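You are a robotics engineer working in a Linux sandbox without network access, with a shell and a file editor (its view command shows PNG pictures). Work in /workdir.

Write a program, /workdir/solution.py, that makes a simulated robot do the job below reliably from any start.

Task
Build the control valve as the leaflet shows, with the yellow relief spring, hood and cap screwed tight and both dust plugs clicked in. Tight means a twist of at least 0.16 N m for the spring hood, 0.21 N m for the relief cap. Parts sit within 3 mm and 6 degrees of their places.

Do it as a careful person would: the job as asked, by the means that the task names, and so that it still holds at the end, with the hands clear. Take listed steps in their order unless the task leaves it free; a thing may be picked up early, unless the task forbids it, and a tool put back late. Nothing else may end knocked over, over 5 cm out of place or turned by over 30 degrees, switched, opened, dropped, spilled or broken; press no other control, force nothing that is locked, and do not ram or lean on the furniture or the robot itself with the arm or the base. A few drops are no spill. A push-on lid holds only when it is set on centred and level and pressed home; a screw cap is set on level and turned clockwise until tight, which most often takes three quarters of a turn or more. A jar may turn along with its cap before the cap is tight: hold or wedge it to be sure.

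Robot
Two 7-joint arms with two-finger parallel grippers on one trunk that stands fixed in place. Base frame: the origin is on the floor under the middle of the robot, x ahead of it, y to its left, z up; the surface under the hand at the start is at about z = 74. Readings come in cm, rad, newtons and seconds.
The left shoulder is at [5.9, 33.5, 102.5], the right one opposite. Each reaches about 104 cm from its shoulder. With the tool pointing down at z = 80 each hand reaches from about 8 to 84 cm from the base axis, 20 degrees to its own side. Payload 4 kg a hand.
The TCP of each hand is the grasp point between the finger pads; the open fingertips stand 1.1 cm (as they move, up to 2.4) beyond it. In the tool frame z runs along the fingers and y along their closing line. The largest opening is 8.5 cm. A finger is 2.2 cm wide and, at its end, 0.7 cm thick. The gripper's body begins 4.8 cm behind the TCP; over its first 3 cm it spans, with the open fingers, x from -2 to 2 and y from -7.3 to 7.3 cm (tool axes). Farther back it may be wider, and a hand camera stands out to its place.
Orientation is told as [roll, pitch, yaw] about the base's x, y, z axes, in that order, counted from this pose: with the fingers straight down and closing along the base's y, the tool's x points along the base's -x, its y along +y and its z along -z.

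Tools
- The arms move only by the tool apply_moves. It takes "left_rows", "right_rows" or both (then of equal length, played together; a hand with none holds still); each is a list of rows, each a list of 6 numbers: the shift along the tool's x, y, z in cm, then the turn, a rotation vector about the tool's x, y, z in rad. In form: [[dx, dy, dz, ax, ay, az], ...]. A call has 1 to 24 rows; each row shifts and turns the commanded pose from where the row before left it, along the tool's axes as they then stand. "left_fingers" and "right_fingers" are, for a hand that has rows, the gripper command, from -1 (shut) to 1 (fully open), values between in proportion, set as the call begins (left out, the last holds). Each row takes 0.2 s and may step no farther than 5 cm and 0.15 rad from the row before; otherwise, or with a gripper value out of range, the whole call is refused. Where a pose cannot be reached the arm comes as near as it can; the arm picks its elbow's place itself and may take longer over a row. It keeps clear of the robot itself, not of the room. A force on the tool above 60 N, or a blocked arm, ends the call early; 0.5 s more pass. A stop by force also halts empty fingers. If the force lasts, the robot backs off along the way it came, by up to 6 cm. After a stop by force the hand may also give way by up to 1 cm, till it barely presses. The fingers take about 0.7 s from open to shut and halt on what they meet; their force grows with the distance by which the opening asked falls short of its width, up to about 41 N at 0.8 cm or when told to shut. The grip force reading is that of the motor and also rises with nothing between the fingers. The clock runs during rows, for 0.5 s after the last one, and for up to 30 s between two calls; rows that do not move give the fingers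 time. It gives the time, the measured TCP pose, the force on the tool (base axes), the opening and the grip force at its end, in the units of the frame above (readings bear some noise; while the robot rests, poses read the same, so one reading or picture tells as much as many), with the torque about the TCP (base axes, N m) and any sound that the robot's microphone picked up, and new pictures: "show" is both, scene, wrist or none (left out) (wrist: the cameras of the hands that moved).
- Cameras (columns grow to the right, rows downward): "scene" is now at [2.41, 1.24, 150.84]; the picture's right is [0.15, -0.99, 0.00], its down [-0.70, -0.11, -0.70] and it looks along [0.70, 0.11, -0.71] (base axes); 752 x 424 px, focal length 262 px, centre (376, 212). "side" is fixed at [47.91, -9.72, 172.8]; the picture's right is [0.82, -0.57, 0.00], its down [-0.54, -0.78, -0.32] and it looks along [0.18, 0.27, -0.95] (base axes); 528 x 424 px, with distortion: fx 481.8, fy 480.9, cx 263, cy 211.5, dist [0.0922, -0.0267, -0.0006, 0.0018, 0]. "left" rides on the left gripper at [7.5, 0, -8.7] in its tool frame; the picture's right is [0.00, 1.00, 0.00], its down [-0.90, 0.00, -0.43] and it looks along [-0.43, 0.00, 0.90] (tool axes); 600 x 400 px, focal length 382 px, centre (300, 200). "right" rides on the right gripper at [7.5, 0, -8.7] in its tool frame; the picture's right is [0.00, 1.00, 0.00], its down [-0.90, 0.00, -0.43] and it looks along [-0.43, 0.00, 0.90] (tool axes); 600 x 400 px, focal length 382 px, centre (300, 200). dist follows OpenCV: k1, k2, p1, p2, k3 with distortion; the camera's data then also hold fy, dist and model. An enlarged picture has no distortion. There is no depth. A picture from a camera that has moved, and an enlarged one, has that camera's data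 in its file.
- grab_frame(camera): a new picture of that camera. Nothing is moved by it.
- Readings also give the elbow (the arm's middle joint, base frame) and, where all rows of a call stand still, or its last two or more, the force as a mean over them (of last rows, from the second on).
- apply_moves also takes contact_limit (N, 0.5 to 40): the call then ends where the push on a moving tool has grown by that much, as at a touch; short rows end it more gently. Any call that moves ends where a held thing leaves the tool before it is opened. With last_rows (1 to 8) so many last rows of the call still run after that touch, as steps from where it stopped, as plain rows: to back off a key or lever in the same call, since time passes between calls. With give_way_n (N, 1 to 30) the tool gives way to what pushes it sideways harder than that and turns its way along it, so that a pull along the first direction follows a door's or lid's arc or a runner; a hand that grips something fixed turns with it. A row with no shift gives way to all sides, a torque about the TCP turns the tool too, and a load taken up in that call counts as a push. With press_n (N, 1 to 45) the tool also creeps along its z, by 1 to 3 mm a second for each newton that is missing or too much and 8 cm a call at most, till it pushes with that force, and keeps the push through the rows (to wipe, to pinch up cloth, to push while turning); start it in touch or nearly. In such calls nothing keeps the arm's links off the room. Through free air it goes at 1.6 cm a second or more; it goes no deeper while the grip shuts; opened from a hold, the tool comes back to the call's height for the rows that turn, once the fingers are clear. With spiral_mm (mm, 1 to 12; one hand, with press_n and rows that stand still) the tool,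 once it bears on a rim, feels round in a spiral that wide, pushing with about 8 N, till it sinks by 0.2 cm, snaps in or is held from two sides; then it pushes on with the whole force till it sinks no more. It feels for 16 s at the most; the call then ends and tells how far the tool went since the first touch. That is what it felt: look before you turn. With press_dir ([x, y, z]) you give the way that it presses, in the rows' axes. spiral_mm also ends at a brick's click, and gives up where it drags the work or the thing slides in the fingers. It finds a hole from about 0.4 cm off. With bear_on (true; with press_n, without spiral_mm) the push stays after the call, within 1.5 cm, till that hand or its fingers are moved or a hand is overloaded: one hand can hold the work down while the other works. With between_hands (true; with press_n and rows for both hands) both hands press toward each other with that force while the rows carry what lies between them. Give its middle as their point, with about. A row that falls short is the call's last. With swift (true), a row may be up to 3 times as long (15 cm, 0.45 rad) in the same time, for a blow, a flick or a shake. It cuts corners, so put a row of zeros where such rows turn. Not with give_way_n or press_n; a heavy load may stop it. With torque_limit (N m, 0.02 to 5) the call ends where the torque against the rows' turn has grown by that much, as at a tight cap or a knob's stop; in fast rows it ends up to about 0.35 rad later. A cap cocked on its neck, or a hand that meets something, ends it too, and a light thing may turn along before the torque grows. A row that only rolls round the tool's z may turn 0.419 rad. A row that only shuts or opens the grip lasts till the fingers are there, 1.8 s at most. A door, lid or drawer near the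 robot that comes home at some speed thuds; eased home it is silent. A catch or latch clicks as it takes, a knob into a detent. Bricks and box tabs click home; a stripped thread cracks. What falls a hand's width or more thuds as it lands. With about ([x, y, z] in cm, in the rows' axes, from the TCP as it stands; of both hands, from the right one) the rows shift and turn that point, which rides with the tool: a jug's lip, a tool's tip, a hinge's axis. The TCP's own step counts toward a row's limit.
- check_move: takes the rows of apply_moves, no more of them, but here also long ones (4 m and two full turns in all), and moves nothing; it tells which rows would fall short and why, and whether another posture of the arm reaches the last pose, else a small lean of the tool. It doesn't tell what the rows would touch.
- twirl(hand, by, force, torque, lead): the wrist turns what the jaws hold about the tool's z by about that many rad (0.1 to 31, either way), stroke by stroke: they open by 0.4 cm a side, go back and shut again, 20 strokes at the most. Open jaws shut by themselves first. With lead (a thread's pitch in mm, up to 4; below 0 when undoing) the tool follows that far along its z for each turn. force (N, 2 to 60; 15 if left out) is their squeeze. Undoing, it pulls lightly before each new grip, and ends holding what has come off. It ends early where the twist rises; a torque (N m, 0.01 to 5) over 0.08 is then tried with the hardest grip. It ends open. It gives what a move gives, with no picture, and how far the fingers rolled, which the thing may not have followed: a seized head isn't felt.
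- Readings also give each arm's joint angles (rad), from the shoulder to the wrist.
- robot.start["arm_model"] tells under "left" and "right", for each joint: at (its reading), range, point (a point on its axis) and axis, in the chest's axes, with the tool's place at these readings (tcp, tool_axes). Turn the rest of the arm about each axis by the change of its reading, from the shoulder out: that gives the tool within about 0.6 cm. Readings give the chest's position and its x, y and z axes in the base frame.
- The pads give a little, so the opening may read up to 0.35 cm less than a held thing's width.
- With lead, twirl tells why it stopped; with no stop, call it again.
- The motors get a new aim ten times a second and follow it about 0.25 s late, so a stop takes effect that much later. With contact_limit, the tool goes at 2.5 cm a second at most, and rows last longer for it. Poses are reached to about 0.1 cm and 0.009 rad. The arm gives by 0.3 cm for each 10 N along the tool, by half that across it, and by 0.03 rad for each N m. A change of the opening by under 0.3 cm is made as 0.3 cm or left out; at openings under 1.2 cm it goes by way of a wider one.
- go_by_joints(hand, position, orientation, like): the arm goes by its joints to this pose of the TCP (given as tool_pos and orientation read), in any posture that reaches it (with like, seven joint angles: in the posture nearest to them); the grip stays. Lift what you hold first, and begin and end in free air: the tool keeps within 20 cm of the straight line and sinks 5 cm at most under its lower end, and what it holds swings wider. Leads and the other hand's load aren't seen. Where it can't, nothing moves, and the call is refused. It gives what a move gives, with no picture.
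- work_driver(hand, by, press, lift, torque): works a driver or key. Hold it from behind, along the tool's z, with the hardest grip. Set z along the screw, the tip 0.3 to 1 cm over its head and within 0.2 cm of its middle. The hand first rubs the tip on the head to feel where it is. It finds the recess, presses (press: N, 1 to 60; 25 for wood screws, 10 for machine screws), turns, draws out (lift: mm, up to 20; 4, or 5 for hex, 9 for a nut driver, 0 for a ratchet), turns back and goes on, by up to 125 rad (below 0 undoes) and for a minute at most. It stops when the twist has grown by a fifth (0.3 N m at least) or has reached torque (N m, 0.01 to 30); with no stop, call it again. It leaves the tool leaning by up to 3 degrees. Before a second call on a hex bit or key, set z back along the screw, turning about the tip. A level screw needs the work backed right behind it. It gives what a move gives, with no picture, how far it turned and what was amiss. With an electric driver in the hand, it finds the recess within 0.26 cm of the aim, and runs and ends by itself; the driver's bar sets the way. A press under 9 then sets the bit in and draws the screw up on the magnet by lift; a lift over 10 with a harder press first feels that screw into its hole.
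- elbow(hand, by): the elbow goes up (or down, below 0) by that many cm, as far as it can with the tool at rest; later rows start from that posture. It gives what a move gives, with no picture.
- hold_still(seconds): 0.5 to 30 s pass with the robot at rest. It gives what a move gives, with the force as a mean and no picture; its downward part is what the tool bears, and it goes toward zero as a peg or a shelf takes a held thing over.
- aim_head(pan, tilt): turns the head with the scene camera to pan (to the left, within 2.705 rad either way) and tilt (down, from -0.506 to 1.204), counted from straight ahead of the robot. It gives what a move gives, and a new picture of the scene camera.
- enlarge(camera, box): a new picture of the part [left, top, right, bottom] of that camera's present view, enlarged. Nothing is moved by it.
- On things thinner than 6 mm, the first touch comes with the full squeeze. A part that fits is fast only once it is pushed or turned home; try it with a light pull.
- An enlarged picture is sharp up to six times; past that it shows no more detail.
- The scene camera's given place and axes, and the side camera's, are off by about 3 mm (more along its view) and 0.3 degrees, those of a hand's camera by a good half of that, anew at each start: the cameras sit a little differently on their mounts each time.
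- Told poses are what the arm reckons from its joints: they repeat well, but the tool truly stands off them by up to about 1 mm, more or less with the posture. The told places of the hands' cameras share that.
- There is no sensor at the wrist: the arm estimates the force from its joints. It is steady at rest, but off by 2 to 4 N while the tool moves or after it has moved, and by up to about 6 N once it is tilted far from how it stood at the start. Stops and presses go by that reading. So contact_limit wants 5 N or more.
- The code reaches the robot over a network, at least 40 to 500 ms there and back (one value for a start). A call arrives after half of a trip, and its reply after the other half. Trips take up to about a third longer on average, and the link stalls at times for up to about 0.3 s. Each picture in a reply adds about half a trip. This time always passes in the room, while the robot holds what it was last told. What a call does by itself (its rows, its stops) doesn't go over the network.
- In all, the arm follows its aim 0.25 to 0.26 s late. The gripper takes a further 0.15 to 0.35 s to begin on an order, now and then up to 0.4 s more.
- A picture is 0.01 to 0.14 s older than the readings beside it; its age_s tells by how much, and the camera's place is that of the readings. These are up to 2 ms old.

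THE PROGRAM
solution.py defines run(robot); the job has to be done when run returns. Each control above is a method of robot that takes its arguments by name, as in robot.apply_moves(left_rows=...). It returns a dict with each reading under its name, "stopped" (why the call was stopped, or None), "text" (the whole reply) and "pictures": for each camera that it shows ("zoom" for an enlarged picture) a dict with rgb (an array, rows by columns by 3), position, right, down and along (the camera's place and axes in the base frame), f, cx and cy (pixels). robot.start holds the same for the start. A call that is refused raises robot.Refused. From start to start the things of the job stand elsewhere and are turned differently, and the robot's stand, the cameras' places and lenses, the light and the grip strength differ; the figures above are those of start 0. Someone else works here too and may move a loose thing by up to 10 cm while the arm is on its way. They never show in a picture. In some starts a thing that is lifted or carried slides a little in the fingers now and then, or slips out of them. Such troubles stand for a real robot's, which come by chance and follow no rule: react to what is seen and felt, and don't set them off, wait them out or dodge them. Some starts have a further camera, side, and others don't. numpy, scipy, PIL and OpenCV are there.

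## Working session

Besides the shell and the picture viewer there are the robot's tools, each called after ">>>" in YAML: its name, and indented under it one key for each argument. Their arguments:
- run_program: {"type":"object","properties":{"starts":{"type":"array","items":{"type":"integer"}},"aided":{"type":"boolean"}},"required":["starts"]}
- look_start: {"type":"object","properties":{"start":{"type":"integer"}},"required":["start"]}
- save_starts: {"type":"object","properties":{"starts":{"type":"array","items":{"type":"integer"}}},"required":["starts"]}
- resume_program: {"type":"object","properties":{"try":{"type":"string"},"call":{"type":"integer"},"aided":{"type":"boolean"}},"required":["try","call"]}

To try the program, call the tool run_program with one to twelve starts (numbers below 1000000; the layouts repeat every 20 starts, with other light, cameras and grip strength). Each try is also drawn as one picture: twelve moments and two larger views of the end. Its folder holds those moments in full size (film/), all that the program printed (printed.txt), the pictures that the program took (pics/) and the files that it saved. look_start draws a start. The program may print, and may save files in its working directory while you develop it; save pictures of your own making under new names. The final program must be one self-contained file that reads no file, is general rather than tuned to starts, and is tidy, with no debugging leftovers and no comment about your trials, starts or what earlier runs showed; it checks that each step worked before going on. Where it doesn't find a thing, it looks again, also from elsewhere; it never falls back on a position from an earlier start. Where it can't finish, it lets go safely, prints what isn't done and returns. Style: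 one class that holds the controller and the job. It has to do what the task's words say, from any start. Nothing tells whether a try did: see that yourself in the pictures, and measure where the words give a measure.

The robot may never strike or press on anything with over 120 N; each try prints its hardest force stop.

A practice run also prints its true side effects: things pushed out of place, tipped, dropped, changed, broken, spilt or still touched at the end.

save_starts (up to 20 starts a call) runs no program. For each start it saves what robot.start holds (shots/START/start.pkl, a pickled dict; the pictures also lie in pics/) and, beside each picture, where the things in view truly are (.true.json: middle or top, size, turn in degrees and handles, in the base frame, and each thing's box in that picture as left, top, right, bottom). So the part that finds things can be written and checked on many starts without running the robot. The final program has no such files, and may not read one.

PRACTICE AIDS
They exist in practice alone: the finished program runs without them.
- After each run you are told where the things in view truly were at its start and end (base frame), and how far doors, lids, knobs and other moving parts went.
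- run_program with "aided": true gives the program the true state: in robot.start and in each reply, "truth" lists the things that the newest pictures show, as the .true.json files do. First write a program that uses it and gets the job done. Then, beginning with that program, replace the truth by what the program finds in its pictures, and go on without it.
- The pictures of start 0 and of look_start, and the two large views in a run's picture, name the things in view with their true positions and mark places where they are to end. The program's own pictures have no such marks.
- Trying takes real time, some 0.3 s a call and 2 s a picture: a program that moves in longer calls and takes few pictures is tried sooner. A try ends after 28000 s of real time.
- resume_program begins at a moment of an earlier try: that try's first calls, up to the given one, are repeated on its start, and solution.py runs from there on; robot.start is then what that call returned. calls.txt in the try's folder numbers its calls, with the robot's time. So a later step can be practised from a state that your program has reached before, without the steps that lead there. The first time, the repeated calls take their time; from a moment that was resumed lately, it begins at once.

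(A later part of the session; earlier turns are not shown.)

>>> run_program:
  starts: [0,1,2,3,4,5,6,7,8,9,10,11]
  aided: true

```text
start 0: the program ran to its end; ended at 1123 s after 549 calls; force stops 0; side effects: none; picture: runs/021_start0/film.png
truly, at the start (base frame, cm): valve spool middle [74.4, 31.1, 80.0], turned -66.0 degrees; spring collar middle [68.0, 28.3, 76.8], turned -66.0 degrees; centring spring middle [72.2, 36.2, 77.6], turned -66.0 degrees; spring collar middle [65.8, 33.4, 76.8], turned -66.0 degrees; relief poppet middle [84.9, 16.8, 76.1], turned -176.0 degrees; yellow relief spring middle [73.6, -23.6, 77.9], turned -112.0 degrees; copper washer middle [71.1, -10.8, 77.3], turned -112.0 degrees; spring hood middle [69.2, 41.0, 79.3], turned -66.0 degrees; relief cap middle [69.1, -15.9, 78.2], turned -112.0 degrees; red dust plug middle [63.6, 38.5, 77.3], turned -66.0 degrees; blue dust plug middle [67.1, -21.0, 77.3], turned -112.0 degrees; relief parts board middle [72.1, -17.1, 75.9], turned -112.0 degrees; green relief spring middle [75.6, -18.5, 77.9], turned -112.0 degrees
truly, at the end (base frame, cm): valve spool middle [71.0, 13.2, 81.1], turned -82.0 degrees; spring collar middle [71.0, 13.2, 82.8], turned -74.0 degrees; centring spring middle [71.0, 13.1, 84.4], turned -150.0 degrees; spring collar middle [71.0, 13.2, 86.0], turned -89.0 degrees; relief poppet middle [71.0, 6.8, 82.3], turned -142.0 degrees; yellow relief spring middle [71.0, 6.8, 83.1], turned -68.0 degrees; copper washer middle [71.0, 6.8, 81.5], turned -134.0 degrees; spring hood middle [71.0, 13.2, 84.3], turned -89.0 degrees; relief cap middle [71.0, 6.8, 83.5], turned -109.0 degrees; red dust plug middle [71.0, 17.8, 81.4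], turned -157.0 degrees; blue dust plug middle [71.0, 2.2, 81.4], turned -51.0 degrees; spool parts board middle [68.7, 34.6, 75.8], turned -66.0 degrees; relief parts board middle [72.1, -17.1, 75.9], turned -112.0 degrees; green relief spring middle [75.6, -18.5, 77.9], turned -112.0 degrees
The valve is built.

start 1: the program ran to its end; ended at 1238 s after 586 calls; force stops 0; side effects: none; picture: runs/021_start1/film.png
truly, at the start (base frame, cm): valve spool middle [74.5, 27.3, 80.0], turned -79.0 degrees; spring collar middle [67.6, 26.0, 76.8], turned -79.0 degrees; centring spring middle [73.5, 32.7, 77.6], turned -79.0 degrees; spring collar middle [66.6, 31.4, 76.8], turned -79.0 degrees; relief poppet middle [84.9, 3.9, 76.1], turned 92.0 degrees; yellow relief spring middle [75.8, -25.9, 77.9], turned -98.0 degrees; copper washer middle [70.4, -14.1, 77.3], turned -98.0 degrees; spring hood middle [71.7, 38.1, 79.3], turned -79.0 degrees; relief cap middle [69.6, -19.5, 78.2], turned -98.0 degrees; red dust plug middle [65.6, 36.9, 77.3], turned -79.0 degrees; blue dust plug middle [68.8, -24.9, 77.3], turned -98.0 degrees; spool parts board middle [69.8, 32.0, 75.8], turned -79.0 degrees
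truly, at the end (base frame, cm): valve spool middle [71.0, 8.2, 81.1], turned -82.0 degrees; spring collar middle [71.0, 8.2, 82.8], turned -85.0 degrees; centring spring middle [71.0, 8.1, 84.4], turned -177.0 degrees; spring collar middle [71.0, 8.2, 86.0], turned -95.0 degrees; relief poppet middle [71.0, 1.8, 82.3], turned 84.0 degrees; yellow relief spring middle [71.0, 1.8, 83.1], turned -106.0 degrees; copper washer middle [71.0, 1.8, 81.5], turned -124.0 degrees; spring hood middle [71.0, 8.2, 84.3], turned -110.0 degrees; relief cap middle [71.0, 1.8, 83.5], turned -113.0 degrees; red dust plug middle [71.0, 12.8, 81.5], turned -162.0 degrees; blue dust plug middle [71.0, -2.8, 81.4], turned -29.0 degrees; spool parts board middle [69.8, 32.0, 75.8], turned -79.0 degrees; relief parts board middle [72.8, -20.0, 75.9], turned -98.0 degrees; green relief spring middle [76.6, -20.5, 77.9], turned -98.0 degrees
The valve is built.

start 2: the program ran to its end; ended at 1189 s after 560 calls; force stops 0; side effects: none; picture: runs/021_start2/film.png
truly, at the start (base frame, cm): valve spool middle [70.7, 25.1, 80.0], turned -55.0 degrees; spring collar middle [65.0, 21.1, 76.8], turned -55.0 degrees; centring spring middle [67.5, 29.6, 77.6], turned -55.0 degrees; spring collar middle [61.8, 25.6, 76.8], turned -55.0 degrees; relief poppet middle [77.8, 5.7, 76.1], turned 153.0 degrees; yellow relief spring middle [74.2, -32.4, 77.9], turned -77.0 degrees; copper washer middle [64.9, -23.2, 77.3], turned -77.0 degrees; spring hood middle [63.6, 33.7, 79.3], turned -55.0 degrees; relief cap middle [66.1, -28.6, 78.2], turned -77.0 degrees; red dust plug middle [58.5, 30.2, 77.3], turned -55.0 degrees; blue dust plug middle [67.4, -33.9,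 77.3], turned -77.0 degrees; spool parts board middle [64.4, 27.4, 75.8], turned -55.0 degrees; relief parts board middle [69.3, -27.9, 75.9], turned -77.0 degrees; green relief spring middle [73.0, -27.0, 77.9], turned -77.0 degrees
truly, at the end (base frame, cm): valve spool middle [71.0, 3.2, 81.1], turned -70.0 degrees; spring collar middle [71.0, 3.2, 86.0], turned -70.0 degrees; centring spring middle [71.0, 3.3, 84.4], turned -168.0 degrees; spring collar middle [71.0, 3.2, 82.8], turned -85.0 degrees; relief poppet middle [71.0, -3.2, 82.3], turned 123.0 degrees; yellow relief spring middle [71.0, -3.2, 83.1], turned -36.0 degrees; copper washer middle [71.0, -3.2, 81.5], turned 14.0 degrees; spring hood middle [71.0, 3.2, 84.3], turned -77.0 degrees; relief cap middle [71.0, -3.2, 83.5], turned 24.0 degrees; red dust plug middle [71.0, 7.8, 81.4], turned -139.0 degrees; blue dust plug middle [71.0, -7.8, 81.4], turned 4.0 degrees; spool parts board middle [64.4, 27.4, 75.8], turned -55.0 degrees; relief parts board middle [69.3, -27.9, 75.9], turned -77.0 degrees; green relief spring middle [73.0, -27.0, 77.9], turned -77.0 degrees
The valve is built.

start 3: the program ran to its end; ended at 1238 s after 742 calls; force stops 0; side effects: none; picture: runs/021_start3/film.png
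truly, at the start (base frame, cm): valve spool middle [71.9, 21.8, 80.0], turned -57.0 degrees; spring collar middle [66.0, 18.0, 76.8], turned -57.0 degrees; centring spring middle [68.9, 26.4, 77.6], turned -57.0 degrees; spring collar middle [63.0, 22.6, 76.8], turned -57.0 degrees; relief poppet middle [70.2, -9.7, 76.1], turned -106.0 degrees; yellow relief spring middle [74.3, -36.0, 77.9], turned -112.0 degrees; copper washer middle [71.9, -23.1, 77.3], turned -112.0 degrees; spring hood middle [65.1, 30.6, 79.3], turned -57.0 degrees; relief cap middle [69.9, -28.2, 78.2], turned -112.0 degrees; red dust plug middle [59.9, 27.2, 77.3], turned -57.0 degrees; blue dust plug middle [67.8, -33.3, 77.3], turned -112.0 degrees; spool parts board middle [65.7, 24.3, 75.8], turned -57.0 degrees; relief parts board middle [72.8, -29.5, 75.9], turned -112.0 degrees; green relief spring middle [76.3, -30.9, 77.9], turned -112.0 degrees
truly, at the end (base frame, cm): valve spool middle [76.0, 3.2, 81.1], turned -74.0 degrees; spring collar middle [76.0, 3.2, 82.8], turned -65.0 degrees; centring spring middle [76.1, 3.1, 84.4], turned -87.0 degrees; spring collar middle [76.0, 3.2, 86.0], turned -87.0 degrees; relief poppet middle [76.0, -3.2, 82.3], turned -90.0 degrees; yellow relief spring middle [76.0, -3.2, 83.1], turned -68.0 degrees; copper washer middle [76.3, -3.2, 82.4], turned -95.0 degrees; spring hood middle [76.0, 3.2, 84.3], turned -78.0 degrees; relief cap middle [69.9, -28.2, 78.2], turned -112.0 degrees; red dust plug middle [59.9, 27.2, 77.3], turned -57.0 degrees; blue dust plug middle [67.8, -33.3, 77.3], turned -112.0 degrees; spool parts board middle [65.7, 24.3, 75.8], turned -57.0 degrees; relief parts board middle [72.8, -29.5, 75.9], turned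 -112.0 degrees; green relief spring middle [76.3, -30.9, 77.9], turned -112.0 degrees
Not fitted: washer, cap, red plug, blue plug

start 4: the program ran to its end; ended at 1219 s after 585 calls; force stops 0; side effects: none; picture: runs/021_start4/film.png
truly, at the start (base frame, cm): valve spool middle [72.2, 26.4, 80.0], turned -61.0 degrees; spring collar middle [66.1, 22.9, 76.8], turned -61.0 degrees; centring spring middle [69.5, 31.1, 77.6], turned -61.0 degrees; spring collar middle [63.4, 27.7, 76.8], turned -61.0 degrees; relief poppet middle [53.9, -8.2, 76.1], turned 141.0 degrees; yellow relief spring middle [61.6, -25.1, 77.9], turned -103.0 degrees; copper washer middle [57.3, -12.7, 77.3], turned -103.0 degrees; spring hood middle [66.1, 35.6, 79.3], turned -61.0 degrees; relief cap middle [56.1, -18.1, 78.2], turned -103.0 degrees; red dust plug middle [60.7, 32.6, 77.3], turned -61.0 degrees; blue dust plug middle [54.8, -23.5, 77.3], turned -103.0 degrees; green relief spring middle [62.9, -19.7, 77.9], turned -103.0 degrees; relief parts board middle [59.2, -18.8, 75.9], turned -103.0 degrees; spool parts board middle [66.2, 29.3, 75.8], turned -61.0 degrees
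truly, at the end (base frame, cm): valve spool middle [71.0, 8.2, 81.1], turned -76.0 degrees; spring collar middle [71.0, 8.2, 86.0], turned -75.0 degrees; centring spring middle [71.0, 8.3, 84.4], turned -30.0 degrees; spring collar middle [71.0, 8.2, 82.8], turned -83.0 degrees; relief poppet middle [71.0, 1.8, 82.3], turned -167.0 degrees; yellow relief spring middle [71.0, 1.7, 83.1], turned -81.0 degrees; copper washer middle [71.0, 1.8, 81.5], turned -116.0 degrees; spring hood middle [71.0, 8.2, 84.3], turned -83.0 degrees; relief cap middle [71.0, 1.8, 83.5], turned -94.0 degrees; red dust plug middle [71.0, 12.8, 81.4], turned -143.0 degrees; blue dust plug middle [71.0, -2.8, 81.4], turned -36.0 degrees; green relief spring middle [62.9, -19.7, 77.9], turned -103.0 degrees; relief parts board middle [59.2, -18.8, 75.9], turned -103.0 degrees; spool parts board middle [66.2, 29.3, 75.8], turned -61.0 degrees
The valve is built.

start 5: the program ran to its end; ended at 1145 s after 549 calls; force stops 0; side effects: none; picture: runs/021_start5/film.png
truly, at the start (base frame, cm): valve spool middle [70.0, 29.0, 80.0], turned -86.0 degrees; spring collar middle [63.0, 28.5, 76.8], turned -86.0 degrees; centring spring middle [69.6, 34.5, 77.6], turned -86.0 degrees; spring collar middle [62.6, 34.0, 76.8], turned -86.0 degrees; relief poppet middle [60.2, 7.1, 76.1], turned -142.0 degrees; yellow relief spring middle [72.8, -28.3, 77.9], turned -71.0 degrees; copper washer middle [62.7, -20.2, 77.3], turned -71.0 degrees; spring hood middle [68.5, 40.0, 79.3], turned -86.0 degrees; relief cap middle [64.4, -25.4, 78.2], turned -71.0 degrees; red dust plug middle [62.3, 39.6, 77.3], turned -86.0 degrees; blue dust plug middle [66.2, -30.6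, 77.3], turned -71.0 degrees; relief parts board middle [67.5, -24.3, 75.9], turned -71.0 degrees; green relief spring middle [71.1, -23.1, 77.9], turned -71.0 degrees
truly, at the end (base frame, cm): valve spool middle [71.0, 8.2, 81.1], turned -101.0 degrees; spring collar middle [71.0, 8.2, 82.8], turned -89.0 degrees; centring spring middle [71.0, 8.3, 84.4], turned -163.0 degrees; spring collar middle [71.0, 8.2, 86.0], turned -108.0 degrees; relief poppet middle [71.0, 1.8, 82.3], turned -142.0 degrees; yellow relief spring middle [71.0, 1.8, 83.1], turned -10.0 degrees; copper washer middle [71.0, 1.8, 81.5], turned 10.0 degrees; spring hood middle [71.0, 8.2, 84.3], turned -116.0 degrees; relief cap middle [71.0, 1.8, 83.5], turned 25.0 degrees; red dust plug middle [71.0, 12.8, 81.4], turned -176.0 degrees; blue dust plug middle [71.0, -2.8, 81.4], turned 3.0 degrees; spool parts board middle [65.8, 34.2, 75.8], turned -86.0 degrees; relief parts board middle [67.5, -24.3, 75.9], turned -71.0 degrees; green relief spring middle [71.1, -23.1, 77.9], turned -71.0 degrees
The valve is built.

start 6: the program ran to its end; ended at 1076 s after 542 calls; force stops 0; side effects: none; picture: runs/021_start6/film.png
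truly, at the start (base frame, cm): valve spool middle [70.2, 25.6, 80.0], turned -70.0 degrees; spring collar middle [63.6, 23.2, 76.8], turned -70.0 degrees; centring spring middle [68.3, 30.8, 77.6], turned -70.0 degrees; spring collar middle [61.7, 28.4, 76.8], turned -70.0 degrees; relief poppet middle [62.6, -18.0, 76.1], turned 21.0 degrees; yellow relief spring middle [77.8, -30.1, 77.9], turned -90.0 degrees; copper washer middle [70.8, -19.1, 77.3], turned -90.0 degrees; spring hood middle [65.6, 35.7, 79.3], turned -70.0 degrees; relief cap middle [70.8, -24.6, 78.2], turned -90.0 degrees; red dust plug middle [59.8, 33.6, 77.3], turned -70.0 degrees; blue dust plug middle [70.8, -30.1, 77.3], turned -90.0 degrees; relief parts board middle [74.0, -24.6, 75.9], turned -90.0 degrees; green relief spring middle [77.8, -24.6, 77.9], turned -90.0 degrees; spool parts board middle [64.7, 29.5, 75.8], turned -70.0 degrees
truly, at the end (base frame, cm): valve spool middle [71.0, 8.2, 81.1], turned -82.0 degrees; spring collar middle [71.0, 8.2, 82.8], turned -84.0 degrees; centring spring middle [70.9, 8.2, 84.4], turned -160.0 degrees; spring collar middle [71.0, 8.2, 86.0], turned -93.0 degrees; relief poppet middle [71.0, 1.8, 82.3], turned 43.0 degrees; yellow relief spring middle [71.0, 1.7, 83.1], turned -90.0 degrees; copper washer middle [71.0, 1.8, 81.5], turned 14.0 degrees; spring hood middle [71.0, 8.2, 84.3], turned -93.0 degrees; relief cap middle [71.0, 1.8, 83.5], turned -98.0 degrees; red dust plug middle [71.0, 12.8, 81.5], turned -153.0 degrees; blue dust plug middle [71.0, -2.8, 81.4], turned -15.0 degrees; spool parts board middle [64.7, 29.5, 75.8], turned -70.0 degrees; relief parts board middle [74.0, -24.6, 75.9], turned -90.0 degrees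; green relief spring middle [77.8, -24.6, 77.9], turned -90.0 degrees
The valve is built.

start 7: the program ran to its end; ended at 1278 s after 692 calls; force stops 0; side effects: none; picture: runs/021_start7/film.png
truly, at the start (base frame, cm): valve spool middle [59.9, 17.0, 80.0], turned -110.0 degrees; spring collar middle [53.3, 19.4, 76.8], turned -110.0 degrees; centring spring middle [61.8, 22.2, 77.6], turned -110.0 degrees; spring collar middle [55.2, 24.6, 76.8], turned -110.0 degrees; relief poppet middle [58.9, -25.5, 76.1], turned 115.0 degrees; yellow relief spring middle [80.7, -24.6, 77.9], turned -89.0 degrees; copper washer middle [73.6, -13.7, 77.3], turned -89.0 degrees; spring hood middle [62.9, 27.7, 79.3], turned -110.0 degrees; relief cap middle [73.7, -19.2, 78.2], turned -89.0 degrees; red dust plug middle [57.1, 29.8, 77.3], turned -110.0 degrees; blue dust plug middle [73.7, -24.7, 77.3], turned -89.0 degrees; spool parts board middle [58.2, 23.5, 75.8], turned -110.0 degrees; relief parts board middle [76.9, -19.2, 75.9], turned -89.0 degrees; green relief spring middle [80.7, -19.1, 77.9], turned -89.0 degrees
truly, at the end (base frame, cm): valve spool middle [71.0, 8.2, 81.1], turned -119.0 degrees; spring collar middle [71.0, 8.2, 86.0], turned -95.0 degrees; centring spring middle [71.1, 8.2, 84.4], turned -143.0 degrees; spring collar middle [71.0, 8.2, 82.8], turned -148.0 degrees; relief poppet middle [71.0, 1.8, 82.3], turned 144.0 degrees; yellow relief spring middle [71.0, 1.8, 83.1], turned -90.0 degrees; copper washer middle [71.0, 1.8, 81.5], turned -122.0 degrees; spring hood middle [71.0, 8.2, 84.3], turned -125.0 degrees; relief cap middle [71.0, 1.8, 83.5], turned -97.0 degrees; red dust plug middle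 [71.0, 12.8, 81.4], turned 176.0 degrees; blue dust plug middle [71.0, -2.8, 81.4], turned -116.0 degrees; spool parts board middle [58.2, 23.5, 75.8], turned -110.0 degrees; relief parts board middle [76.9, -19.2, 75.9], turned -89.0 degrees; green relief spring middle [80.7, -19.1, 77.9], turned -89.0 degrees
The valve is built.

start 8: the program ran to its end; ended at 908 s after 493 calls; force stops 0; side effects: none; picture: runs/021_start8/film.png
truly, at the start (base frame, cm): valve spool middle [75.7, 30.8, 80.0], turned -73.0 degrees; spring collar middle [69.0, 28.8, 76.8], turned -73.0 degrees; centring spring middle [74.1, 36.0, 77.6], turned -73.0 degrees; spring collar middle [67.4, 34.1, 76.8], turned -73.0 degrees; relief poppet middle [67.4, -6.2, 77.1], turned 81.0 degrees; yellow relief spring middle [65.6, -28.3, 77.9], turned -91.0 degrees; copper washer middle [58.7, -17.2, 77.3], turned -91.0 degrees; spring hood middle [71.8, 41.2, 79.3], turned -73.0 degrees; relief cap middle [58.6, -22.7, 78.2], turned -91.0 degrees; red dust plug middle [65.8, 39.4, 77.3], turned -73.0 degrees; blue dust plug middle [58.6, -28.2, 77.3], turned -91.0 degrees; green relief spring middle [65.6, -22.8, 77.9], turned -91.0 degrees; relief parts board middle [61.8, -22.7, 75.9], turned -91.0 degrees; spool parts board middle [70.5, 35.0, 75.8], turned -73.0 degrees
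truly, at the end (base frame, cm): valve spool middle [71.0, 8.2, 81.1], turned -98.0 degrees; spring collar middle [71.0, 8.2, 82.8], turned -80.0 degrees; centring spring middle [71.0, 8.2, 84.4], turned -162.0 degrees; spring collar middle [71.0, 8.2, 86.0], turned -103.0 degrees; relief poppet middle [67.4, -6.2, 77.1], turned 81.0 degrees; yellow relief spring middle [65.6, -28.3, 77.9], turned -91.0 degrees; copper washer middle [58.7, -17.2, 77.3], turned -91.0 degrees; spring hood middle [71.0, 8.2, 84.3], turned -103.0 degrees; relief cap middle [58.6, -22.7, 78.2], turned -91.0 degrees; red dust plug middle [65.8, 39.4, 77.3], turned -73.0 degrees; blue dust plug middle [58.6, -28.2, 77.3], turned -91.0 degrees; green relief spring middle [65.6, -22.8, 77.9], turned -91.0 degrees; relief parts board middle [61.8, -22.7, 75.9], turned -91.0 degrees; spool parts board middle [70.5, 35.0, 75.8], turned -73.0 degrees
Not fitted: poppet, yellow spring, washer, cap, red plug, blue plug

start 9: the program ran to its end; ended at 1317 s after 675 calls; force stops 0; side effects: none; picture: runs/021_start9/film.png
truly, at the start (base frame, cm): valve spool middle [72.4, 28.9, 80.0], turned -77.0 degrees; spring collar middle [65.6, 27.3, 76.8], turned -77.0 degrees; centring spring middle [71.1, 34.3, 77.6], turned -77.0 degrees; spring collar middle [64.3, 32.7, 76.8], turned -77.0 degrees; relief poppet middle [73.5, -6.3, 77.1], turned -26.0 degrees; yellow relief spring middle [78.2, -27.4, 77.9], turned -96.0 degrees; copper washer middle [72.5, -15.7, 77.3], turned -96.0 degrees; spring hood middle [69.1, 39.6, 79.3], turned -77.0 degrees; relief cap middle [71.9, -21.1, 78.2], turned -96.0 degrees; red dust plug middle [63.0, 38.2, 77.3], turned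 -77.0 degrees; blue dust plug middle [71.3, -26.6, 77.3], turned -96.0 degrees; spool parts board middle [67.4, 33.4, 75.8], turned -77.0 degrees; relief parts board middle [75.1, -21.5, 75.9], turned -96.0 degrees; green relief spring middle [78.8, -21.9, 77.9], turned -96.0 degrees
truly, at the end (base frame, cm): valve spool middle [71.0, 8.2, 81.1], turned -95.0 degrees; spring collar middle [71.0, 8.2, 82.8], turned -92.0 degrees; centring spring middle [70.9, 8.2, 84.4], turned -159.0 degrees; spring collar middle [71.0, 8.2, 86.0], turned -105.0 degrees; relief poppet middle [71.0, 1.8, 82.3], turned -79.0 degrees; yellow relief spring middle [71.0, 1.8, 83.1], turned -103.0 degrees; copper washer middle [71.0, 1.8, 81.5], turned -113.0 degrees; spring hood middle [71.0, 8.2, 84.3], turned -103.0 degrees; relief cap middle [71.0, 1.8, 83.5], turned -95.0 degrees; red dust plug middle [71.0, 12.8, 81.4], turned -163.0 degrees; blue dust plug middle [71.0, -2.8, 81.4], turned -21.0 degrees; spool parts board middle [67.4, 33.4, 75.8], turned -77.0 degrees; relief parts board middle [75.0, -21.5, 75.9], turned -96.0 degrees; green relief spring middle [78.8, -21.9, 77.9], turned -96.0 degrees
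The valve is built.

start 10: the program ran to its end; ended at 1301 s after 546 calls; force stops 0; side effects: none; picture: runs/021_start10/film.png
truly, at the start (base frame, cm): valve spool middle [67.5, 34.8, 80.0], turned -119.0 degrees; spring collar middle [61.4, 38.2, 76.8], turned -119.0 degrees; centring spring middle [70.1, 39.6, 77.6], turned -119.0 degrees; spring collar middle [64.0, 43.0, 76.8], turned -119.0 degrees; relief poppet middle [85.5, -12.1, 76.1], turned 69.0 degrees; yellow relief spring middle [70.1, -19.2, 77.9], turned -88.0 degrees; copper washer middle [62.7, -8.5, 77.3], turned -88.0 degrees; spring hood middle [72.2, 44.9, 79.3], turned -119.0 degrees; relief cap middle [62.9, -14.0, 78.2], turned -88.0 degrees; red dust plug middle [66.7, 47.9, 77.3], turned -119.0 degrees; blue dust plug middle [63.1, -19.5, 77.3], turned -88.0 degrees; relief parts board middle [66.1, -13.9, 75.9], turned -88.0 degrees; green relief spring middle [69.9, -13.7, 77.9], turned -88.0 degrees
truly, at the end (base frame, cm): valve spool middle [71.0, 18.2, 81.1], turned -135.0 degrees; spring collar middle [71.0, 18.2, 86.0], turned -142.0 degrees; centring spring middle [71.0, 18.1, 84.4], turned -156.0 degrees; spring collar middle [71.0, 18.2, 82.8], turned -149.0 degrees; relief poppet middle [71.0, 11.8, 82.3], turned 91.0 degrees; yellow relief spring middle [71.0, 11.8, 83.1], turned -88.0 degrees; copper washer middle [71.0, 11.8, 81.5], turned -98.0 degrees; spring hood middle [71.0, 18.2, 84.3], turned -141.0 degrees; relief cap middle [71.0, 11.8, 83.5], turned -102.0 degrees; red dust plug middle [71.0, 22.8, 81.4], turned 145.0 degrees; blue dust plug middle [71.0, 7.2, 81.4], turned -28.0 degrees; spool parts board middle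 [66.8, 41.4, 75.8], turned -119.0 degrees; relief parts board middle [66.1, -13.9, 75.9], turned -88.0 degrees; green relief spring middle [69.9, -13.7, 77.9], turned -88.0 degrees
The valve is built.

start 11: the program ran to its end; ended at 1213 s after 621 calls; force stops 0; side effects: none; picture: runs/021_start11/film.png
truly, at the start (base frame, cm): valve spool middle [70.5, 23.8, 80.0], turned -101.0 degrees; spring collar middle [63.6, 25.1, 76.8], turned -101.0 degrees; centring spring middle [71.5, 29.3, 77.6], turned -101.0 degrees; spring collar middle [64.6, 30.5, 76.8], turned -101.0 degrees; relief poppet middle [60.0, -4.9, 76.1], turned -156.0 degrees; yellow relief spring middle [77.8, -26.3, 77.9], turned -92.0 degrees; copper washer middle [71.1, -15.1, 77.3], turned -92.0 degrees; spring hood middle [71.7, 34.9, 79.3], turned -101.0 degrees; relief cap middle [71.0, -20.5, 78.2], turned -92.0 degrees; red dust plug middle [65.7, 36.0, 77.3], turned -101.0 degrees; blue dust plug middle [70.8, -26.0, 77.3], turned -92.0 degrees; spool parts board middle [67.8, 30.0, 75.8], turned -101.0 degrees; leaflet middle [88.6, 12.2, 87.3], turned -91.0 degrees
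truly, at the end (base frame, cm): valve spool middle [71.0, 8.2, 81.1], turned -119.0 degrees; spring collar middle [71.0, 8.2, 82.8], turned -86.0 degrees; centring spring middle [70.9, 8.2, 84.4], turned -166.0 degrees; spring collar middle [71.0, 8.2, 86.0], turned -146.0 degrees; relief poppet middle [71.0, 1.8, 82.3], turned -149.0 degrees; yellow relief spring middle [71.0, 1.8, 83.1], turned -106.0 degrees; copper washer middle [71.0, 1.8, 81.5], turned -115.0 degrees; spring hood middle [71.0, 8.2, 84.3], turned -124.0 degrees; relief cap middle [71.0, 1.8, 83.5], turned -96.0 degrees; red dust plug middle [71.0, 12.8, 81.4], turned 176.0 degrees; blue dust plug middle [71.0, -2.8, 81.4], turned -17.0 degrees; spool parts board middle [67.8, 30.0, 75.8], turned -101.0 degrees; relief parts board middle [74.2, -20.6, 75.9], turned -92.0 degrees; green relief spring middle [78.0, -20.8, 77.9], turned -92.0 degrees
The valve is built.
```

```bash
cd /workdir; cp -r src tmp/src_021; sed -n '1,400p' runs/021_start0/log.txt | cut -c1-210
```

```text
[0] POSTURE left [-0.12,0.22,-0.63,1.48,0.13,1.48,2.63]
[10] calib left True [0.14,-0.26,0.02] [1.03,1.06,1.08]
[10] POSTURE right [0.21,0.37,-0.46,1.39,0.16,1.41,2.47]
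[19] calib right True [-0.03,-0.07,-0.18] [0.92,0.93,0.94]
[24]    body v4 0.97 [0.39,0.01,0.07] [70.94,9.97,81.47]
[24]    body v4 0.97 [-0.0,0.0,-0.01] [70.94,9.97,81.45]
[24] SURVEY None
[71]   find hood <hood [69.19,40.97,76.45] a0 t0> E[0.01,0.03,-0.05] t0 ((0.59 0.12)) 2s
[71]   find red plug <red plug [63.44,38.47,76.45] a0 t0> E[0.16,0.03,-0.1] t0 ((0.78 0.39)) 0s
[71]   find blue plug <blue plug [67.19,-21.28,76.45] a0 t0> E[-0.09,0.28,-0.1] t0 ((0.71 0.11)) 0s
[71]   find collar <collar [67.94,28.22,76.45] a0 t0> E[0.06,0.08,-0.05] t0 ((0.50 0.50)) 0s
[71]   find collar <collar [65.69,33.22,76.45] a0 t0> E[0.11,0.18,-0.05] t0 ((0.50 0.28)) 0s
[71]   find washer <washer [71.19,-11.03,77.25] a0 t0> E[-0.09,0.23,-0.1] t0 ((0.69 0.10) (0.44 0.08)) 1s
[71]   find centring spring <centring spring [72.19,36.22,76.45] a0 t0> E[0.01,-0.02,-0.0] t0 ((0.62 0.56)) 0s
[71]   find yellow spring <yellow spring [73.69,-23.78,76.45] a0 t0> E[-0.09,0.18,-0.01] t0 ((0.59 0.27)) 0s
[71]   find green spring <green spring [75.69,-18.53,76.45] a0 t0> E[-0.09,0.03,-0.01] t0 ((0.64 0.01)) 0s
[81]    rest v23 <cap [69.16,-16.01,76.45] a39 t0> 0.92 [-0.02,0.03,0.0] E[-0.03,0.12,-0.1] t0
[81]   find cap <cap [69.16,-16.01,76.45] a39 t0> E[-0.03,0.12,-0.1] t0 ((0.42 0.29)) 2s
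[88]    rest v24 <spool [74.34,31.12,74.55] a0 t0> 0.93 [-0.09,0.15,0.0] E[0.06,-0.02,-0.05] t0
[88]   find spool <spool [74.34,31.12,74.55] a0 t0> E[0.06,-0.02,-0.05] t0 ((0.41 0.24) (0.32 0.21)) 1s
[91]    rest v25 <poppet [84.81,16.78,74.05] a0 t0> 0.78 [-0.13,0.06,0.0] E[0.08,0.04,-0.05] t0
[91]   find poppet <poppet [84.81,16.78,74.05] a0 t0> E[0.08,0.04,-0.05] t0 ((0.21 0.10)) 1s
[91]   boards ([72.14,-16.86,-0.38] [68.78,34.76,0.41]) leaflet [99.99,-1.96,-0.12,10.0,5.29]
[91] == STEP 0 spool call 56 cpu 12
[95]    rest v26 <spool [74.34,31.12,74.55] a0 t0> 0.94 [-0.0,-0.0,0.0] E[0.06,-0.02,-0.05] t0
[95]  pick <spool [74.34,31.12,74.55] a0 t0> left cost 0.01 pitch 0.33 from <spool [74.34,31.12,74.55] a0 t0> to <spool [70.93,13.15,75.65] a-15 t0>
[102]    rest v28 <spool [74.41,31.1,74.55] a0 t0> 0.94 [0.08,-0.02,0.0] E[-0.01,-0.0,-0.05] t0
[110]  picked True 0.99 [-0.14,0.83,-0.35,1.24,0.38,0.79,-0.27]
[113]    body v29 0.98 [0.04,-0.02,0.0] [70.98,9.94,81.45]
[116]    held v30 spool 0.86 [-0.01,-0.0,-0.14] -0.18 model E[-0.01,0.02,-0.11] t0 fit E[0.02,0.02,0.03] t0
[125]  lowered spool True [0.08,0.07,-5.76] [-1.4,-0.4,1.9]
[128]    body v31 0.95 [-0.05,0.06,0.0] [70.92,10.0,81.45]
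[128]  sighted v31 spool -0.04 q 0.74 E[0.0,0.08,-0.05] t0
[128] == STEP 1 collar call 80 cpu 15
[131]    rest v32 <collar [67.88,28.33,76.45] a0 t0> 0.90 [-0.01,0.01,0.0] E[0.12,-0.02,-0.05] t0
[131]  pick <collar [67.88,28.33,76.45] a0 t0> left cost 10.60 pitch 0.25 from <collar [67.88,28.33,76.45] a-7 t0> to <collar [70.97,13.12,82.45] a-15 t0>
[137]    rest v34 <collar [68.0,28.27,76.45] a0 t0> 0.74 [0.12,-0.06,0.0] E[-0.0,0.03,-0.05] t0
[144]  picked True 2.29 [-0.14,0.84,-0.36,1.45,0.42,0.66,-0.25]
[147]    body v35 0.98 [0.02,0.04,0.0] [71.0,9.98,81.45]
[150]    held v36 collar 0.90 [-0.1,-0.0,-0.23] 1.75 model E[-0.03,0.06,-0.12] t0 fit E[0.06,0.06,0.11] t0
[158]  lowered collar True [0.06,-0.04,1.02] [-2.7,0.2,2.4]
[161]    body v37 0.92 [-0.01,0.02,0.0] [70.99,10.0,81.45]
[161]  sighted v37 collar -0.03 q 0.94 E[-0.01,0.04,-0.05] t0
[161] == STEP 2 centring spring call 103 cpu 16
[164]    rest v38 <centring spring [72.11,36.14,76.45] a0 t0> 0.87 [0.06,0.02,0.0] E[0.09,0.06,-0.0] t0
[164]  pick <centring spring [72.11,36.14,76.45] a0 t0> left cost 10.79 pitch 0.50 from <centring spring [72.11,36.14,76.45] a68 t0> to <centring spring [70.99,13.16,83.25] a-15 t0>
[171]    rest v40 <centring spring [72.15,36.15,76.45] a0 t0> 0.91 [0.04,0.02,0.0] E[0.06,-0.03,-0.0] t0
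[179]  picked True 1.68 [0.18,0.97,-0.0,1.17,0.61,0.98,-1.7]
[184]    body v41 0.96 [-0.02,0.03,0.0] [70.98,10.01,81.45]
[192]  lowered centring spring True [0.09,-0.05,1.82] [0.2,0.0,1.8]
[195]    body v42 0.91 [-0.01,-0.01,0.0] [70.96,10.0,81.45]
[195]  sighted v42 centring spring -0.07 q 0.98 E[0.05,-0.08,-0.0] t0
[195] == STEP 3 collar call 124 cpu 18
[198]    rest v43 <collar [65.69,33.33,76.45] a0 t0> 0.82 [-0.05,-0.04,0.0] E[0.11,0.07,-0.05] t0
[198]  pick <collar [65.69,33.33,76.45] a0 t0> left cost 7.73 pitch 0.33 from <collar [65.69,33.33,76.45] a0 t0> to <collar [70.98,13.19,85.65] a-22 t0>
[203]    rest v45 <collar [65.8,33.33,76.45] a0 t0> 0.88 [0.11,0.0,0.0] E[0.0,0.07,-0.05] t0
[211]  picked True 2.29 [-0.31,0.8,-0.5,1.65,0.74,0.53,-0.6]
[215]    body v46 0.97 [0.01,-0.05,0.0] [70.99,9.97,81.45]
[218]    held v47 collar 0.89 [-0.05,-0.0,-0.2] 1.01 model E[-0.02,0.04,-0.03] t1 fit E[0.02,0.04,0.17] t1
[223]  lowered collar True [0.05,0.01,4.19] [-0.3,0.5,3.4]
[227]    body v48 0.92 [-0.04,0.03,0.0] [70.95,10.0,81.45]
[227]  sighted v48 collar -0.03 q 0.95 E[-0.0,0.06,-0.05] t0
[227] == STEP 4 hood call 148 cpu 19
[230]    rest v49 <hood [69.21,40.97,76.45] a0 t0> 0.77 [0.04,0.03,0.0] E[-0.01,0.03,-0.05] t0
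[230]  pick <hood [69.21,40.97,76.45] a0 t0> left cost 0.43 pitch 0.33 from <hood [69.21,40.97,76.45] a7 t0> to <hood [70.98,13.15,82.05] a-15 t0>
[236]    rest v51 <hood [69.27,40.97,76.45] a0 t0> 0.64 [0.06,0.01,0.0] E[-0.06,0.03,-0.05] t0
[246]  picked True 3.65 [-0.42,0.83,-0.52,1.47,0.65,0.67,-0.5]
[250]    body v52 0.96 [0.01,-0.03,0.0] [70.99,9.94,81.45]
[252]    held v53 hood 0.90 [-0.06,-0.0,-0.16] -0.50 model E[-0.0,0.02,-0.03] t0 fit E[0.08,0.02,0.13] t0
[276]    press 9 [-0.01,0.0,-0.03] tip 3.68
[276]  lowered hood True [0.05,0.03,0.53] [1.0,0.1,8.1]
[305]  wind hood 2.50 149.93 False [-0.6,-1.4,4.0]
[307]     ! stopped in row 7 (left hand): the force on the tool changed by as much as was asked; the c
[558]     ! stopped in row 14 (left hand): the torque grew by the amount asked
[564]     ! stopped in row 3 (left hand): the torque grew by the amount asked
[569]     ! stopped in row 3 (left hand): the torque grew by the amount asked
[569]  wind hood 32.67 1291.66 True [-0.6,-0.1,-0.2]
[572]    body v54 0.96 [-0.06,0.04,0.0] [70.93,9.98,81.45]
[572]  sighted v54 hood -0.02 q 0.75 E[-0.01,0.08,-0.05] t0
[572] == STEP 5 poppet call 278 cpu 21
[574]    rest v55 <poppet [84.81,16.79,74.05] a0 t0> 0.76 [-0.0,0.01,0.0] E[0.09,0.03,-0.05] t0
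[574]  pick <poppet [84.81,16.79,74.05] a0 t0> left cost 4.87 pitch 0.50 from <poppet [84.81,16.79,74.05] a-15 t0> to <poppet [71.0,6.76,80.25] a22 t0>
[581]    rest v57 <poppet [84.9,16.76,74.05] a0 t0> 0.76 [0.09,-0.03,0.0] E[-0.01,0.04,-0.05] t0
[588]  picked True 0.61 [0.05,1.09,-0.35,0.96,0.43,0.64,-0.16]
[592]    body v58 0.98 [-0.04,-0.01,0.0] [70.95,9.93,81.45]
[601]  lowered poppet True [0.01,-0.0,-1.2] [-1.1,1.0,5.2]
[606]    body v59 0.94 [-0.04,0.05,0.0] [70.92,9.98,81.45]
[606]  sighted v59 poppet 0.10 q 0.77 E[0.02,0.06,-0.05] t0
[606] == STEP 6 yellow spring call 301 cpu 22
[614]    rest v60 <yellow spring [73.62,-23.75,76.45] a0 t0> 0.98 [-0.06,0.03,0.0] E[-0.0,0.15,-0.01] t0
[614]  pick <yellow spring [73.62,-23.75,76.45] a0 t0> right cost 9.28 pitch 0.33 from <yellow spring [73.62,-23.75,76.45] a-7 t0> to <yellow spring [70.96,6.75,81.75] a38 t0>
[620]    rest v62 <yellow spring [73.66,-23.69,76.45] a0 t0> 0.97 [0.04,0.06,0.0] E[-0.07,0.08,-0.01] t0
[628]  picked True 1.07 [0.15,0.88,-0.05,1.28,0.22,0.68,-0.46]
[632]    body v63 1.00 [0.09,-0.04,0.0] [71.04,9.89,81.45]
[641]  lowered yellow spring True [0.01,0.04,0.26] [1.8,-0.6,1.2]
[644]    body v64 0.95 [-0.01,0.01,0.0] [71.03,9.9,81.45]
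[644]  sighted v64 yellow spring -0.16 q 0.92 E[0.01,0.1,-0.11] t0
[644] == STEP 7 washer call 325 cpu 24
[648]    rest v65 <washer [71.17,-10.88,77.25] a0 t0> 0.94 [-0.0,0.15,0.0] E[-0.05,0.1,-0.1] t0
[648]  pick <washer [71.17,-10.88,77.25] a0 t0> right cost 11.05 pitch 0.33 from <washer [71.17,-10.88,77.25] a68 t0> to <washer [71.05,6.71,81.9] a45 t0>
[655]    rest v67 <washer [71.21,-10.85,77.25] a0 t0> 0.77 [0.04,0.03,0.0] E[0.0,0.12,-0.1] t0
[663]  picked True 3.07 [-0.08,1.09,-0.7,1.08,0.44,0.92,0.71]
[666]    body v68 0.98 [0.03,-0.02,0.0] [71.07,9.87,81.45]
[678]  lowered washer True [-0.05,0.05,0.48] [0.1,2.4,0.8]
[682]    body v69 0.94 [-0.06,0.02,0.0] [71.01,9.89,81.45]
[682]  sighted v69 washer 0.22 q 0.93 E[-0.01,0.13,-0.1] t0
[682] == STEP 8 cap call 350 cpu 25
[686]    rest v70 <cap [69.16,-16.02,76.45] a39 t0> 0.92 [0.01,-0.01,0.0] E[-0.03,0.14,-0.1] t0
[686]  pick <cap [69.16,-16.02,76.45] a39 t0> right cost 1.34 pitch 0.50 from <cap [69.16,-16.02,76.45] a39 t0> to <cap [71.08,6.69,82.35] a53 t0>
[691]    rest v72 <cap [69.17,-16.0,76.45] a39 t0> 0.93 [0.01,0.02,0.0] E[0.01,0.13,-0.1] t0
[700]  picked True 2.87 [-0.19,0.87,-0.56,1.58,0.48,0.37,0.16]
[703]    body v73 0.96 [-0.0,0.03,0.0] [71.07,9.9,81.45]
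[706]    held v74 cap 0.90 [0.08,-0.0,-0.07] -0.32 model E[0.06,0.12,-0.03] t0 fit E[-0.01,0.12,0.04] t0
[720]     ! stopped in row 2 (right hand): it sank and bears again, or is held from two sides
[720]    press 9 [-0.16,0.01,-0.31] tip 2.09
[720]  lowered cap True [-0.01,0.06,0.91] [2.4,-1.1,0.5]
[749]  wind cap 2.50 149.71 False [-4.8,-1.7,5.5]
[751]     ! stopped in row 9 (right hand): the force on the tool changed by as much as was asked; the 
[991]     ! stopped in row 16 (right hand): the torque grew by the amount asked
[997]     ! stopped in row 5 (right hand): the torque grew by the amount asked
[1005]     ! stopped in row 9 (right hand): the torque grew by the amount asked
[1010]     ! stopped in row 3 (right hand): the torque grew by the amount asked
[1015]     ! stopped in row 2 (right hand): the torque grew by the amount asked
[1015]  wind cap 32.67 1301.77 True [0.5,0.1,-1.0]
[1021]    body v75 0.99 [-0.06,-0.02,0.0] [71.01,9.88,81.45]
[1021]  sighted v75 cap 0.10 q 0.94 E[-0.02,0.11,-0.1] t0
[1021] == STEP 9 red plug call 488 cpu 27
[1028]    rest v76 <red plug [63.47,38.47,76.45] a0 t0> 0.92 [-0.03,0.02,0.0] E[0.13,0.02,-0.1] t0
[1028]  pick <red plug [63.47,38.47,76.45] a0 t0> left cost 2.15 pitch 0.33 from <red plug [63.47,38.47,76.45] a7 t0> to <red plug [71.06,17.67,81.25] a-82 t0>
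[1033]    rest v78 <red plug [63.54,38.51,76.45] a0 t0> 0.92 [0.07,0.04,0.0] E[0.06,-0.01,-0.1] t0
[1040]  picked True 2.35 [-0.22,0.69,-0.19,1.73,0.34,0.42,-0.33]
[1045]    body v79 0.99 [-0.11,0.06,0.0] [70.96,9.97,81.45]
[1048]    held v80 red plug 0.82 [0.01,-0.0,-0.1] 0.21 model E[-0.05,0.04,-0.06] t0 fit E[-0.06,0.04,0.04] t0
[1058]     ! stopped in row 2 (left hand): it sank and bears again, or is held from two sides heard: snap
[1058]    press 25 [-0.01,0.04,-0.76] tip 0.27
[1058]  lowered red plug True [0.02,0.05,-0.9] [0.7,-1.5,0.6]
[1067]    press 45 [-0.09,-0.09,-1.18] tip 0.87
[1072]    body v81 0.77 [-0.04,0.04,0.0] [70.92,10.01,81.45]
[1072]  sighted v81 red plug 0.12 q 0.92 E[0.03,0.07,-0.1] t0
[1072] == STEP 10 blue plug call 519 cpu 28
[1079]    rest v82 <blue plug [67.15,-21.16,76.45] a0 t0> 0.92 [0.02,-0.01,0.0] E[-0.02,0.17,-0.1] t0
[1079]  pick <blue plug [67.15,-21.16,76.45] a0 t0> right cost 1.80 pitch 0.41 from <blue plug [67.15,-21.16,76.45] a15 t0> to <blue plug [70.97,2.2,81.25] a75 t0>
[1085]    rest v84 <blue plug [67.15,-21.14,76.45] a0 t0> 0.90 [-0.0,0.02,0.0] E[-0.02,0.15,-0.1] t0
[1092]  picked True 2.35 [0.02,0.75,-0.23,1.66,0.33,0.35,-0.19]
[1096]    body v85 0.98 [0.11,-0.11,0.0] [71.07,9.86,81.45]
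[1100]    held v86 blue plug 0.78 [0.01,0.0,0.01] 0.31 model E[0.05,0.07,-0.11] t0 fit E[0.03,0.07,-0.11] t0
[1107]     ! stopped in row 2 (right hand): it sank and bears again, or is held from two sides heard: snap
[1107]    press 25 [-0.01,0.03,-0.8] tip 0.26
[1107]  lowered blue plug True [-0.01,0.1,-0.9] [2.4,1.2,0.6]
[1116]    press 45 [-0.02,0.05,-1.2] tip 0.90
[1119]    body v87 1.00 [-0.03,0.07,0.0] [71.04,9.93,81.45]
[1119]  sighted v87 blue plug 0.02 q 0.91 E[-0.02,0.14,-0.1] t0
[1123] END 11
```

```bash
cd /workdir && sed -n '/STEP 7/,$p' runs/021_start3/log.txt | grep -v "  find \(hood\|red\|blue\|green\|cap\)" | cut -c1-200 | head -70; echo -------; grep -n "poppet\|SURVEY\|POSTURE\|boards" runs/021_start8/log.txt | cut -c1-200 | head -60
```

```text
[657] == STEP 7 washer call 324 cpu 24
[660]    rest v65 <washer [71.96,-23.15,77.27] a0 t0> 0.95 [-0.04,0.1,0.0] E[-0.05,0.06,-0.12] t0
[660]  pick <washer [71.96,-23.15,77.27] a0 t0> right cost 11.45 pitch 0.33 from <washer [71.96,-23.15,77.27] a60 t0> to <washer [76.05,-3.22,81.92] a45 t0>
[668]    rest v67 <washer [72.02,-23.13,77.27] a0 t0> 0.76 [0.07,0.02,0.0] E[-0.03,0.12,-0.12] t0
[675]  picked True 3.07 [-0.28,1.05,-0.68,1.16,0.39,0.89,0.78]
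[678]    body v68 0.97 [0.0,-0.01,0.0] [76.07,-0.05,81.47]
[684]     ! stopped in row 3 (right hand): the force on the tool changed by as much as was asked; the 
[684]  lowered washer False None [-1.6,0.5,3.0]
[688]    body v69 0.73 [-0.03,-0.03,0.0] [76.03,-0.09,81.47]
[691]    body v70 0.79 [0.02,-0.06,0.0] [76.08,-0.12,81.47]
[694]    body v71 0.80 [-0.07,0.01,0.0] [76.0,-0.04,81.47]
[694]  sighted v71 washer None q 0.44 E[0.24,-0.06,0.78] t36
[694] SURVEY washer
[742]   find washer False False ((0.02 0.01) (0.02 0.02)) 1s
[752]    rest v90 <cap [69.91,-28.28,76.47] a38 t0> 0.81 [-0.16,0.02,0.0] E[-0.0,0.08,-0.12] t0
[810]   find washer False False ((0.02 0.01) (0.02 0.01)) 1s
[824]    rest v115 <cap [69.91,-28.3,76.47] a38 t0> 0.77 [-0.15,0.0,0.0] E[-0.01,0.1,-0.12] t0
[824]   boards ([66.0,24.5,0.58] [73.07,-29.14,-0.38]) leaflet [101.87,-5.65,-0.2,10.0,19.0]
[824] SURVEY washer
[850] POSTURE left [-1.22,0.0,-1.16,2.05,-0.04,0.65,0.08]
[873] POSTURE left [-1.48,0.23,-1.63,2.05,0.43,0.7,-0.37]
[882]   find washer False False ((0.02 0.02) (0.02 0.01)) 1s
[891]    rest v134 <cap [69.9,-28.29,76.47] a37 t0> 0.80 [-0.17,0.01,0.0] E[0.01,0.09,-0.12] t0
[950]   find washer False False ((0.02 0.01) (0.01 0.01)) 1s
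[964]    rest v159 <cap [69.9,-28.28,76.47] a37 t0> 0.81 [-0.16,0.02,0.0] E[0.0,0.08,-0.12] t0
[964]   boards ([65.99,24.49,0.58] [73.06,-29.15,-0.38]) leaflet [101.87,-4.51,-0.2,10.0,19.12]
[964] SURVEY washer
[1010]   find washer False False ((0.02 0.02) (0.02 0.02)) 1s
[1019]    rest v178 <cap [69.91,-28.29,76.47] a38 t0> 0.81 [0.09,0.01,0.0] E[0.0,0.09,-0.12] t0
[1079]   find washer False False ((0.02 0.01) (0.02 0.01)) 1s
[1093]    rest v203 <cap [69.9,-28.29,76.47] a38 t0> 0.82 [-0.16,0.01,0.0] E[0.0,0.09,-0.12] t0
[1093]   boards ([65.98,24.5,0.58] [73.06,-29.13,-0.38]) leaflet [101.88,-4.97,-0.19,10.0,19.61]
[1093] SURVEY washer
[1120] POSTURE left [-1.31,0.0,-1.23,2.05,-0.05,0.65,0.11]
[1143] POSTURE left [-1.49,0.18,-1.6,2.05,0.34,0.68,-0.29]
[1152]   find washer False False ((0.02 0.01) (0.02 0.02)) 1s
[1161]    rest v222 <cap [69.92,-28.31,76.47] a38 t0> 0.82 [-0.15,-0.01,0.0] E[-0.01,0.11,-0.12] t0
[1221]   find washer False False ((0.02 0.01) (0.02 0.01)) 1s
[1235]    rest v247 <cap [69.9,-28.32,76.47] a38 t0> 0.79 [-0.16,-0.01,0.0] E[0.01,0.12,-0.12] t0
[1235]   boards ([65.99,24.5,0.58] [73.06,-29.15,-0.39]) leaflet [101.88,-5.1,-0.19,10.0,19.49]
[1235] FAILED washer
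[1238] END 7
-------
1:[0] POSTURE left [-0.19,0.56,-0.85,1.39,0.42,1.38,2.48]
3:[9] POSTURE right [-0.61,0.58,-1.31,1.49,0.56,1.49,2.45]
7:[24] SURVEY None
21:[94]    rest v25 <poppet [67.38,-6.18,75.01] a0 t0> 0.75 [-0.1,0.13,0.0] E[0.03,-0.01,-0.01] t0
22:[94]   find poppet <poppet [67.38,-6.18,75.01] a0 t0> E[0.03,-0.01,-0.01] t0 ((0.29 0.08)) 1s
23:[94]   boards ([62.11,-22.55,0.0] [70.57,35.09,0.28]) leaflet [97.97,-5.79,-0.05,10.0,20.52]
80:[567] == STEP 5 poppet call 276 cpu 21
81:[570]    rest v55 <poppet [67.36,-6.19,75.01] a0 t0> 0.72 [-0.03,-0.01,0.0] E[0.04,0.01,-0.01] t0
82:[570]  pick <poppet [67.36,-6.19,75.01] a0 t0> right cost 6.74 pitch 0.60 from <poppet [67.36,-6.19,75.01] a53 t0> to <poppet [71.03,1.77,80.21] a30 t0>
83:[581]    rest v57 <poppet [67.36,-6.19,75.01] a0 t0> 0.45 [0.0,0.0,0.0] E[0.01,-0.04,-0.01] t0
85:[584]    rest v58 <poppet [67.36,-6.19,75.01] a0 t0> 0.18 [0.0,0.0,0.0] E[0.03,-0.03,-0.01] t0
86:[584] SURVEY poppet
94:[651]    rest v78 <poppet [67.53,-6.3,75.01] a0 t0> 0.17 [0.0,0.0,0.0] E[-0.08,0.14,-0.01] t0
95:[653]    rest v79 <poppet [67.18,-4.6,75.76] a101 t96> 0.23 [0.0,0.0,0.0] E[-1.09,-3.54,1.57] t0
96:[655]    rest v80 <poppet [66.93,3.4,75.76] a101 t96> 0.05 [0.0,0.0,0.0] E[-5.56,-10.28,1.57] t0
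97:[661]    rest v81 <poppet [74.03,35.95,76.41] a0 t0> 0.21 [0.0,0.0,0.0] E[-8.1,-41.9,-1.41] t0
98:[661]   find poppet False False ((0.17 0.10) (0.13 0.12)) 10s
106:[760]    rest v107 <poppet [67.53,-6.3,75.01] a0 t0> 0.31 [0.0,0.0,0.0] E[-0.08,0.14,-0.01] t0
107:[762]    rest v108 <poppet [67.5,-6.27,75.01] a0 t0> 0.66 [-0.03,0.03,0.0] E[-0.07,0.1,-0.01] t0
108:[762]   find poppet <poppet [67.5,-6.27,75.01] a0 t0> E[-0.07,0.1,-0.01] t0 ((0.20 0.11) (0.15 0.13)) 24s
109:[762]   boards ([70.7,35.12,0.29] [62.05,-22.38,-0.02]) leaflet [97.77,-5.78,-0.05,10.0,20.52]
110:[764]    rest v109 <poppet [67.5,-6.27,75.01] a0 t0> 0.19 [0.0,0.0,0.0] E[-0.07,0.1,-0.01] t0
111:[764] SURVEY poppet
119:[830]    rest v129 <poppet [67.47,-6.24,75.01] a0 t0> 0.59 [-0.07,0.05,0.0] E[-0.04,0.07,-0.01] t0
120:[832]    rest v130 <poppet [67.51,-6.3,75.01] a0 t0> 0.68 [0.04,-0.05,0.0] E[-0.06,0.13,-0.01] t0
121:[832]   find poppet <poppet [67.51,-6.3,75.01] a0 t0> E[-0.06,0.13,-0.01] t0 ((0.31 0.08) (0.14 0.10)) 9s
122:[832]   boards ([70.58,35.12,0.28] [62.09,-22.52,-0.03]) leaflet [97.77,-5.78,-0.05,10.0,20.52]
123:[834]    rest v131 <poppet [67.51,-6.3,75.01] a0 t0> 0.19 [0.0,0.0,0.0] E[-0.06,0.13,-0.01] t0
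124:[834] SURVEY poppet
132:[900]    rest v151 <poppet [67.53,-6.3,75.01] a0 t0> 0.26 [0.0,0.0,0.0] E[-0.09,0.14,-0.01] t0
133:[903]    rest v152 <poppet [67.5,-6.27,75.01] a0 t0> 0.65 [-0.04,0.03,0.0] E[-0.06,0.1,-0.01] t0
134:[903]   find poppet <poppet [67.5,-6.27,75.01] a0 t0> E[-0.06,0.1,-0.01] t0 ((0.39 0.09) (0.11 0.10)) 9s
135:[903]   boards ([70.57,35.12,0.29] [62.14,-22.47,-0.03]) leaflet [97.77,-6.03,-0.05,10.0,20.52]
136:[905]    rest v153 <poppet [67.5,-6.27,75.01] a0 t0> 0.19 [0.0,0.0,0.0] E[-0.06,0.1,-0.01] t0
137:[905] FAILED poppet
```

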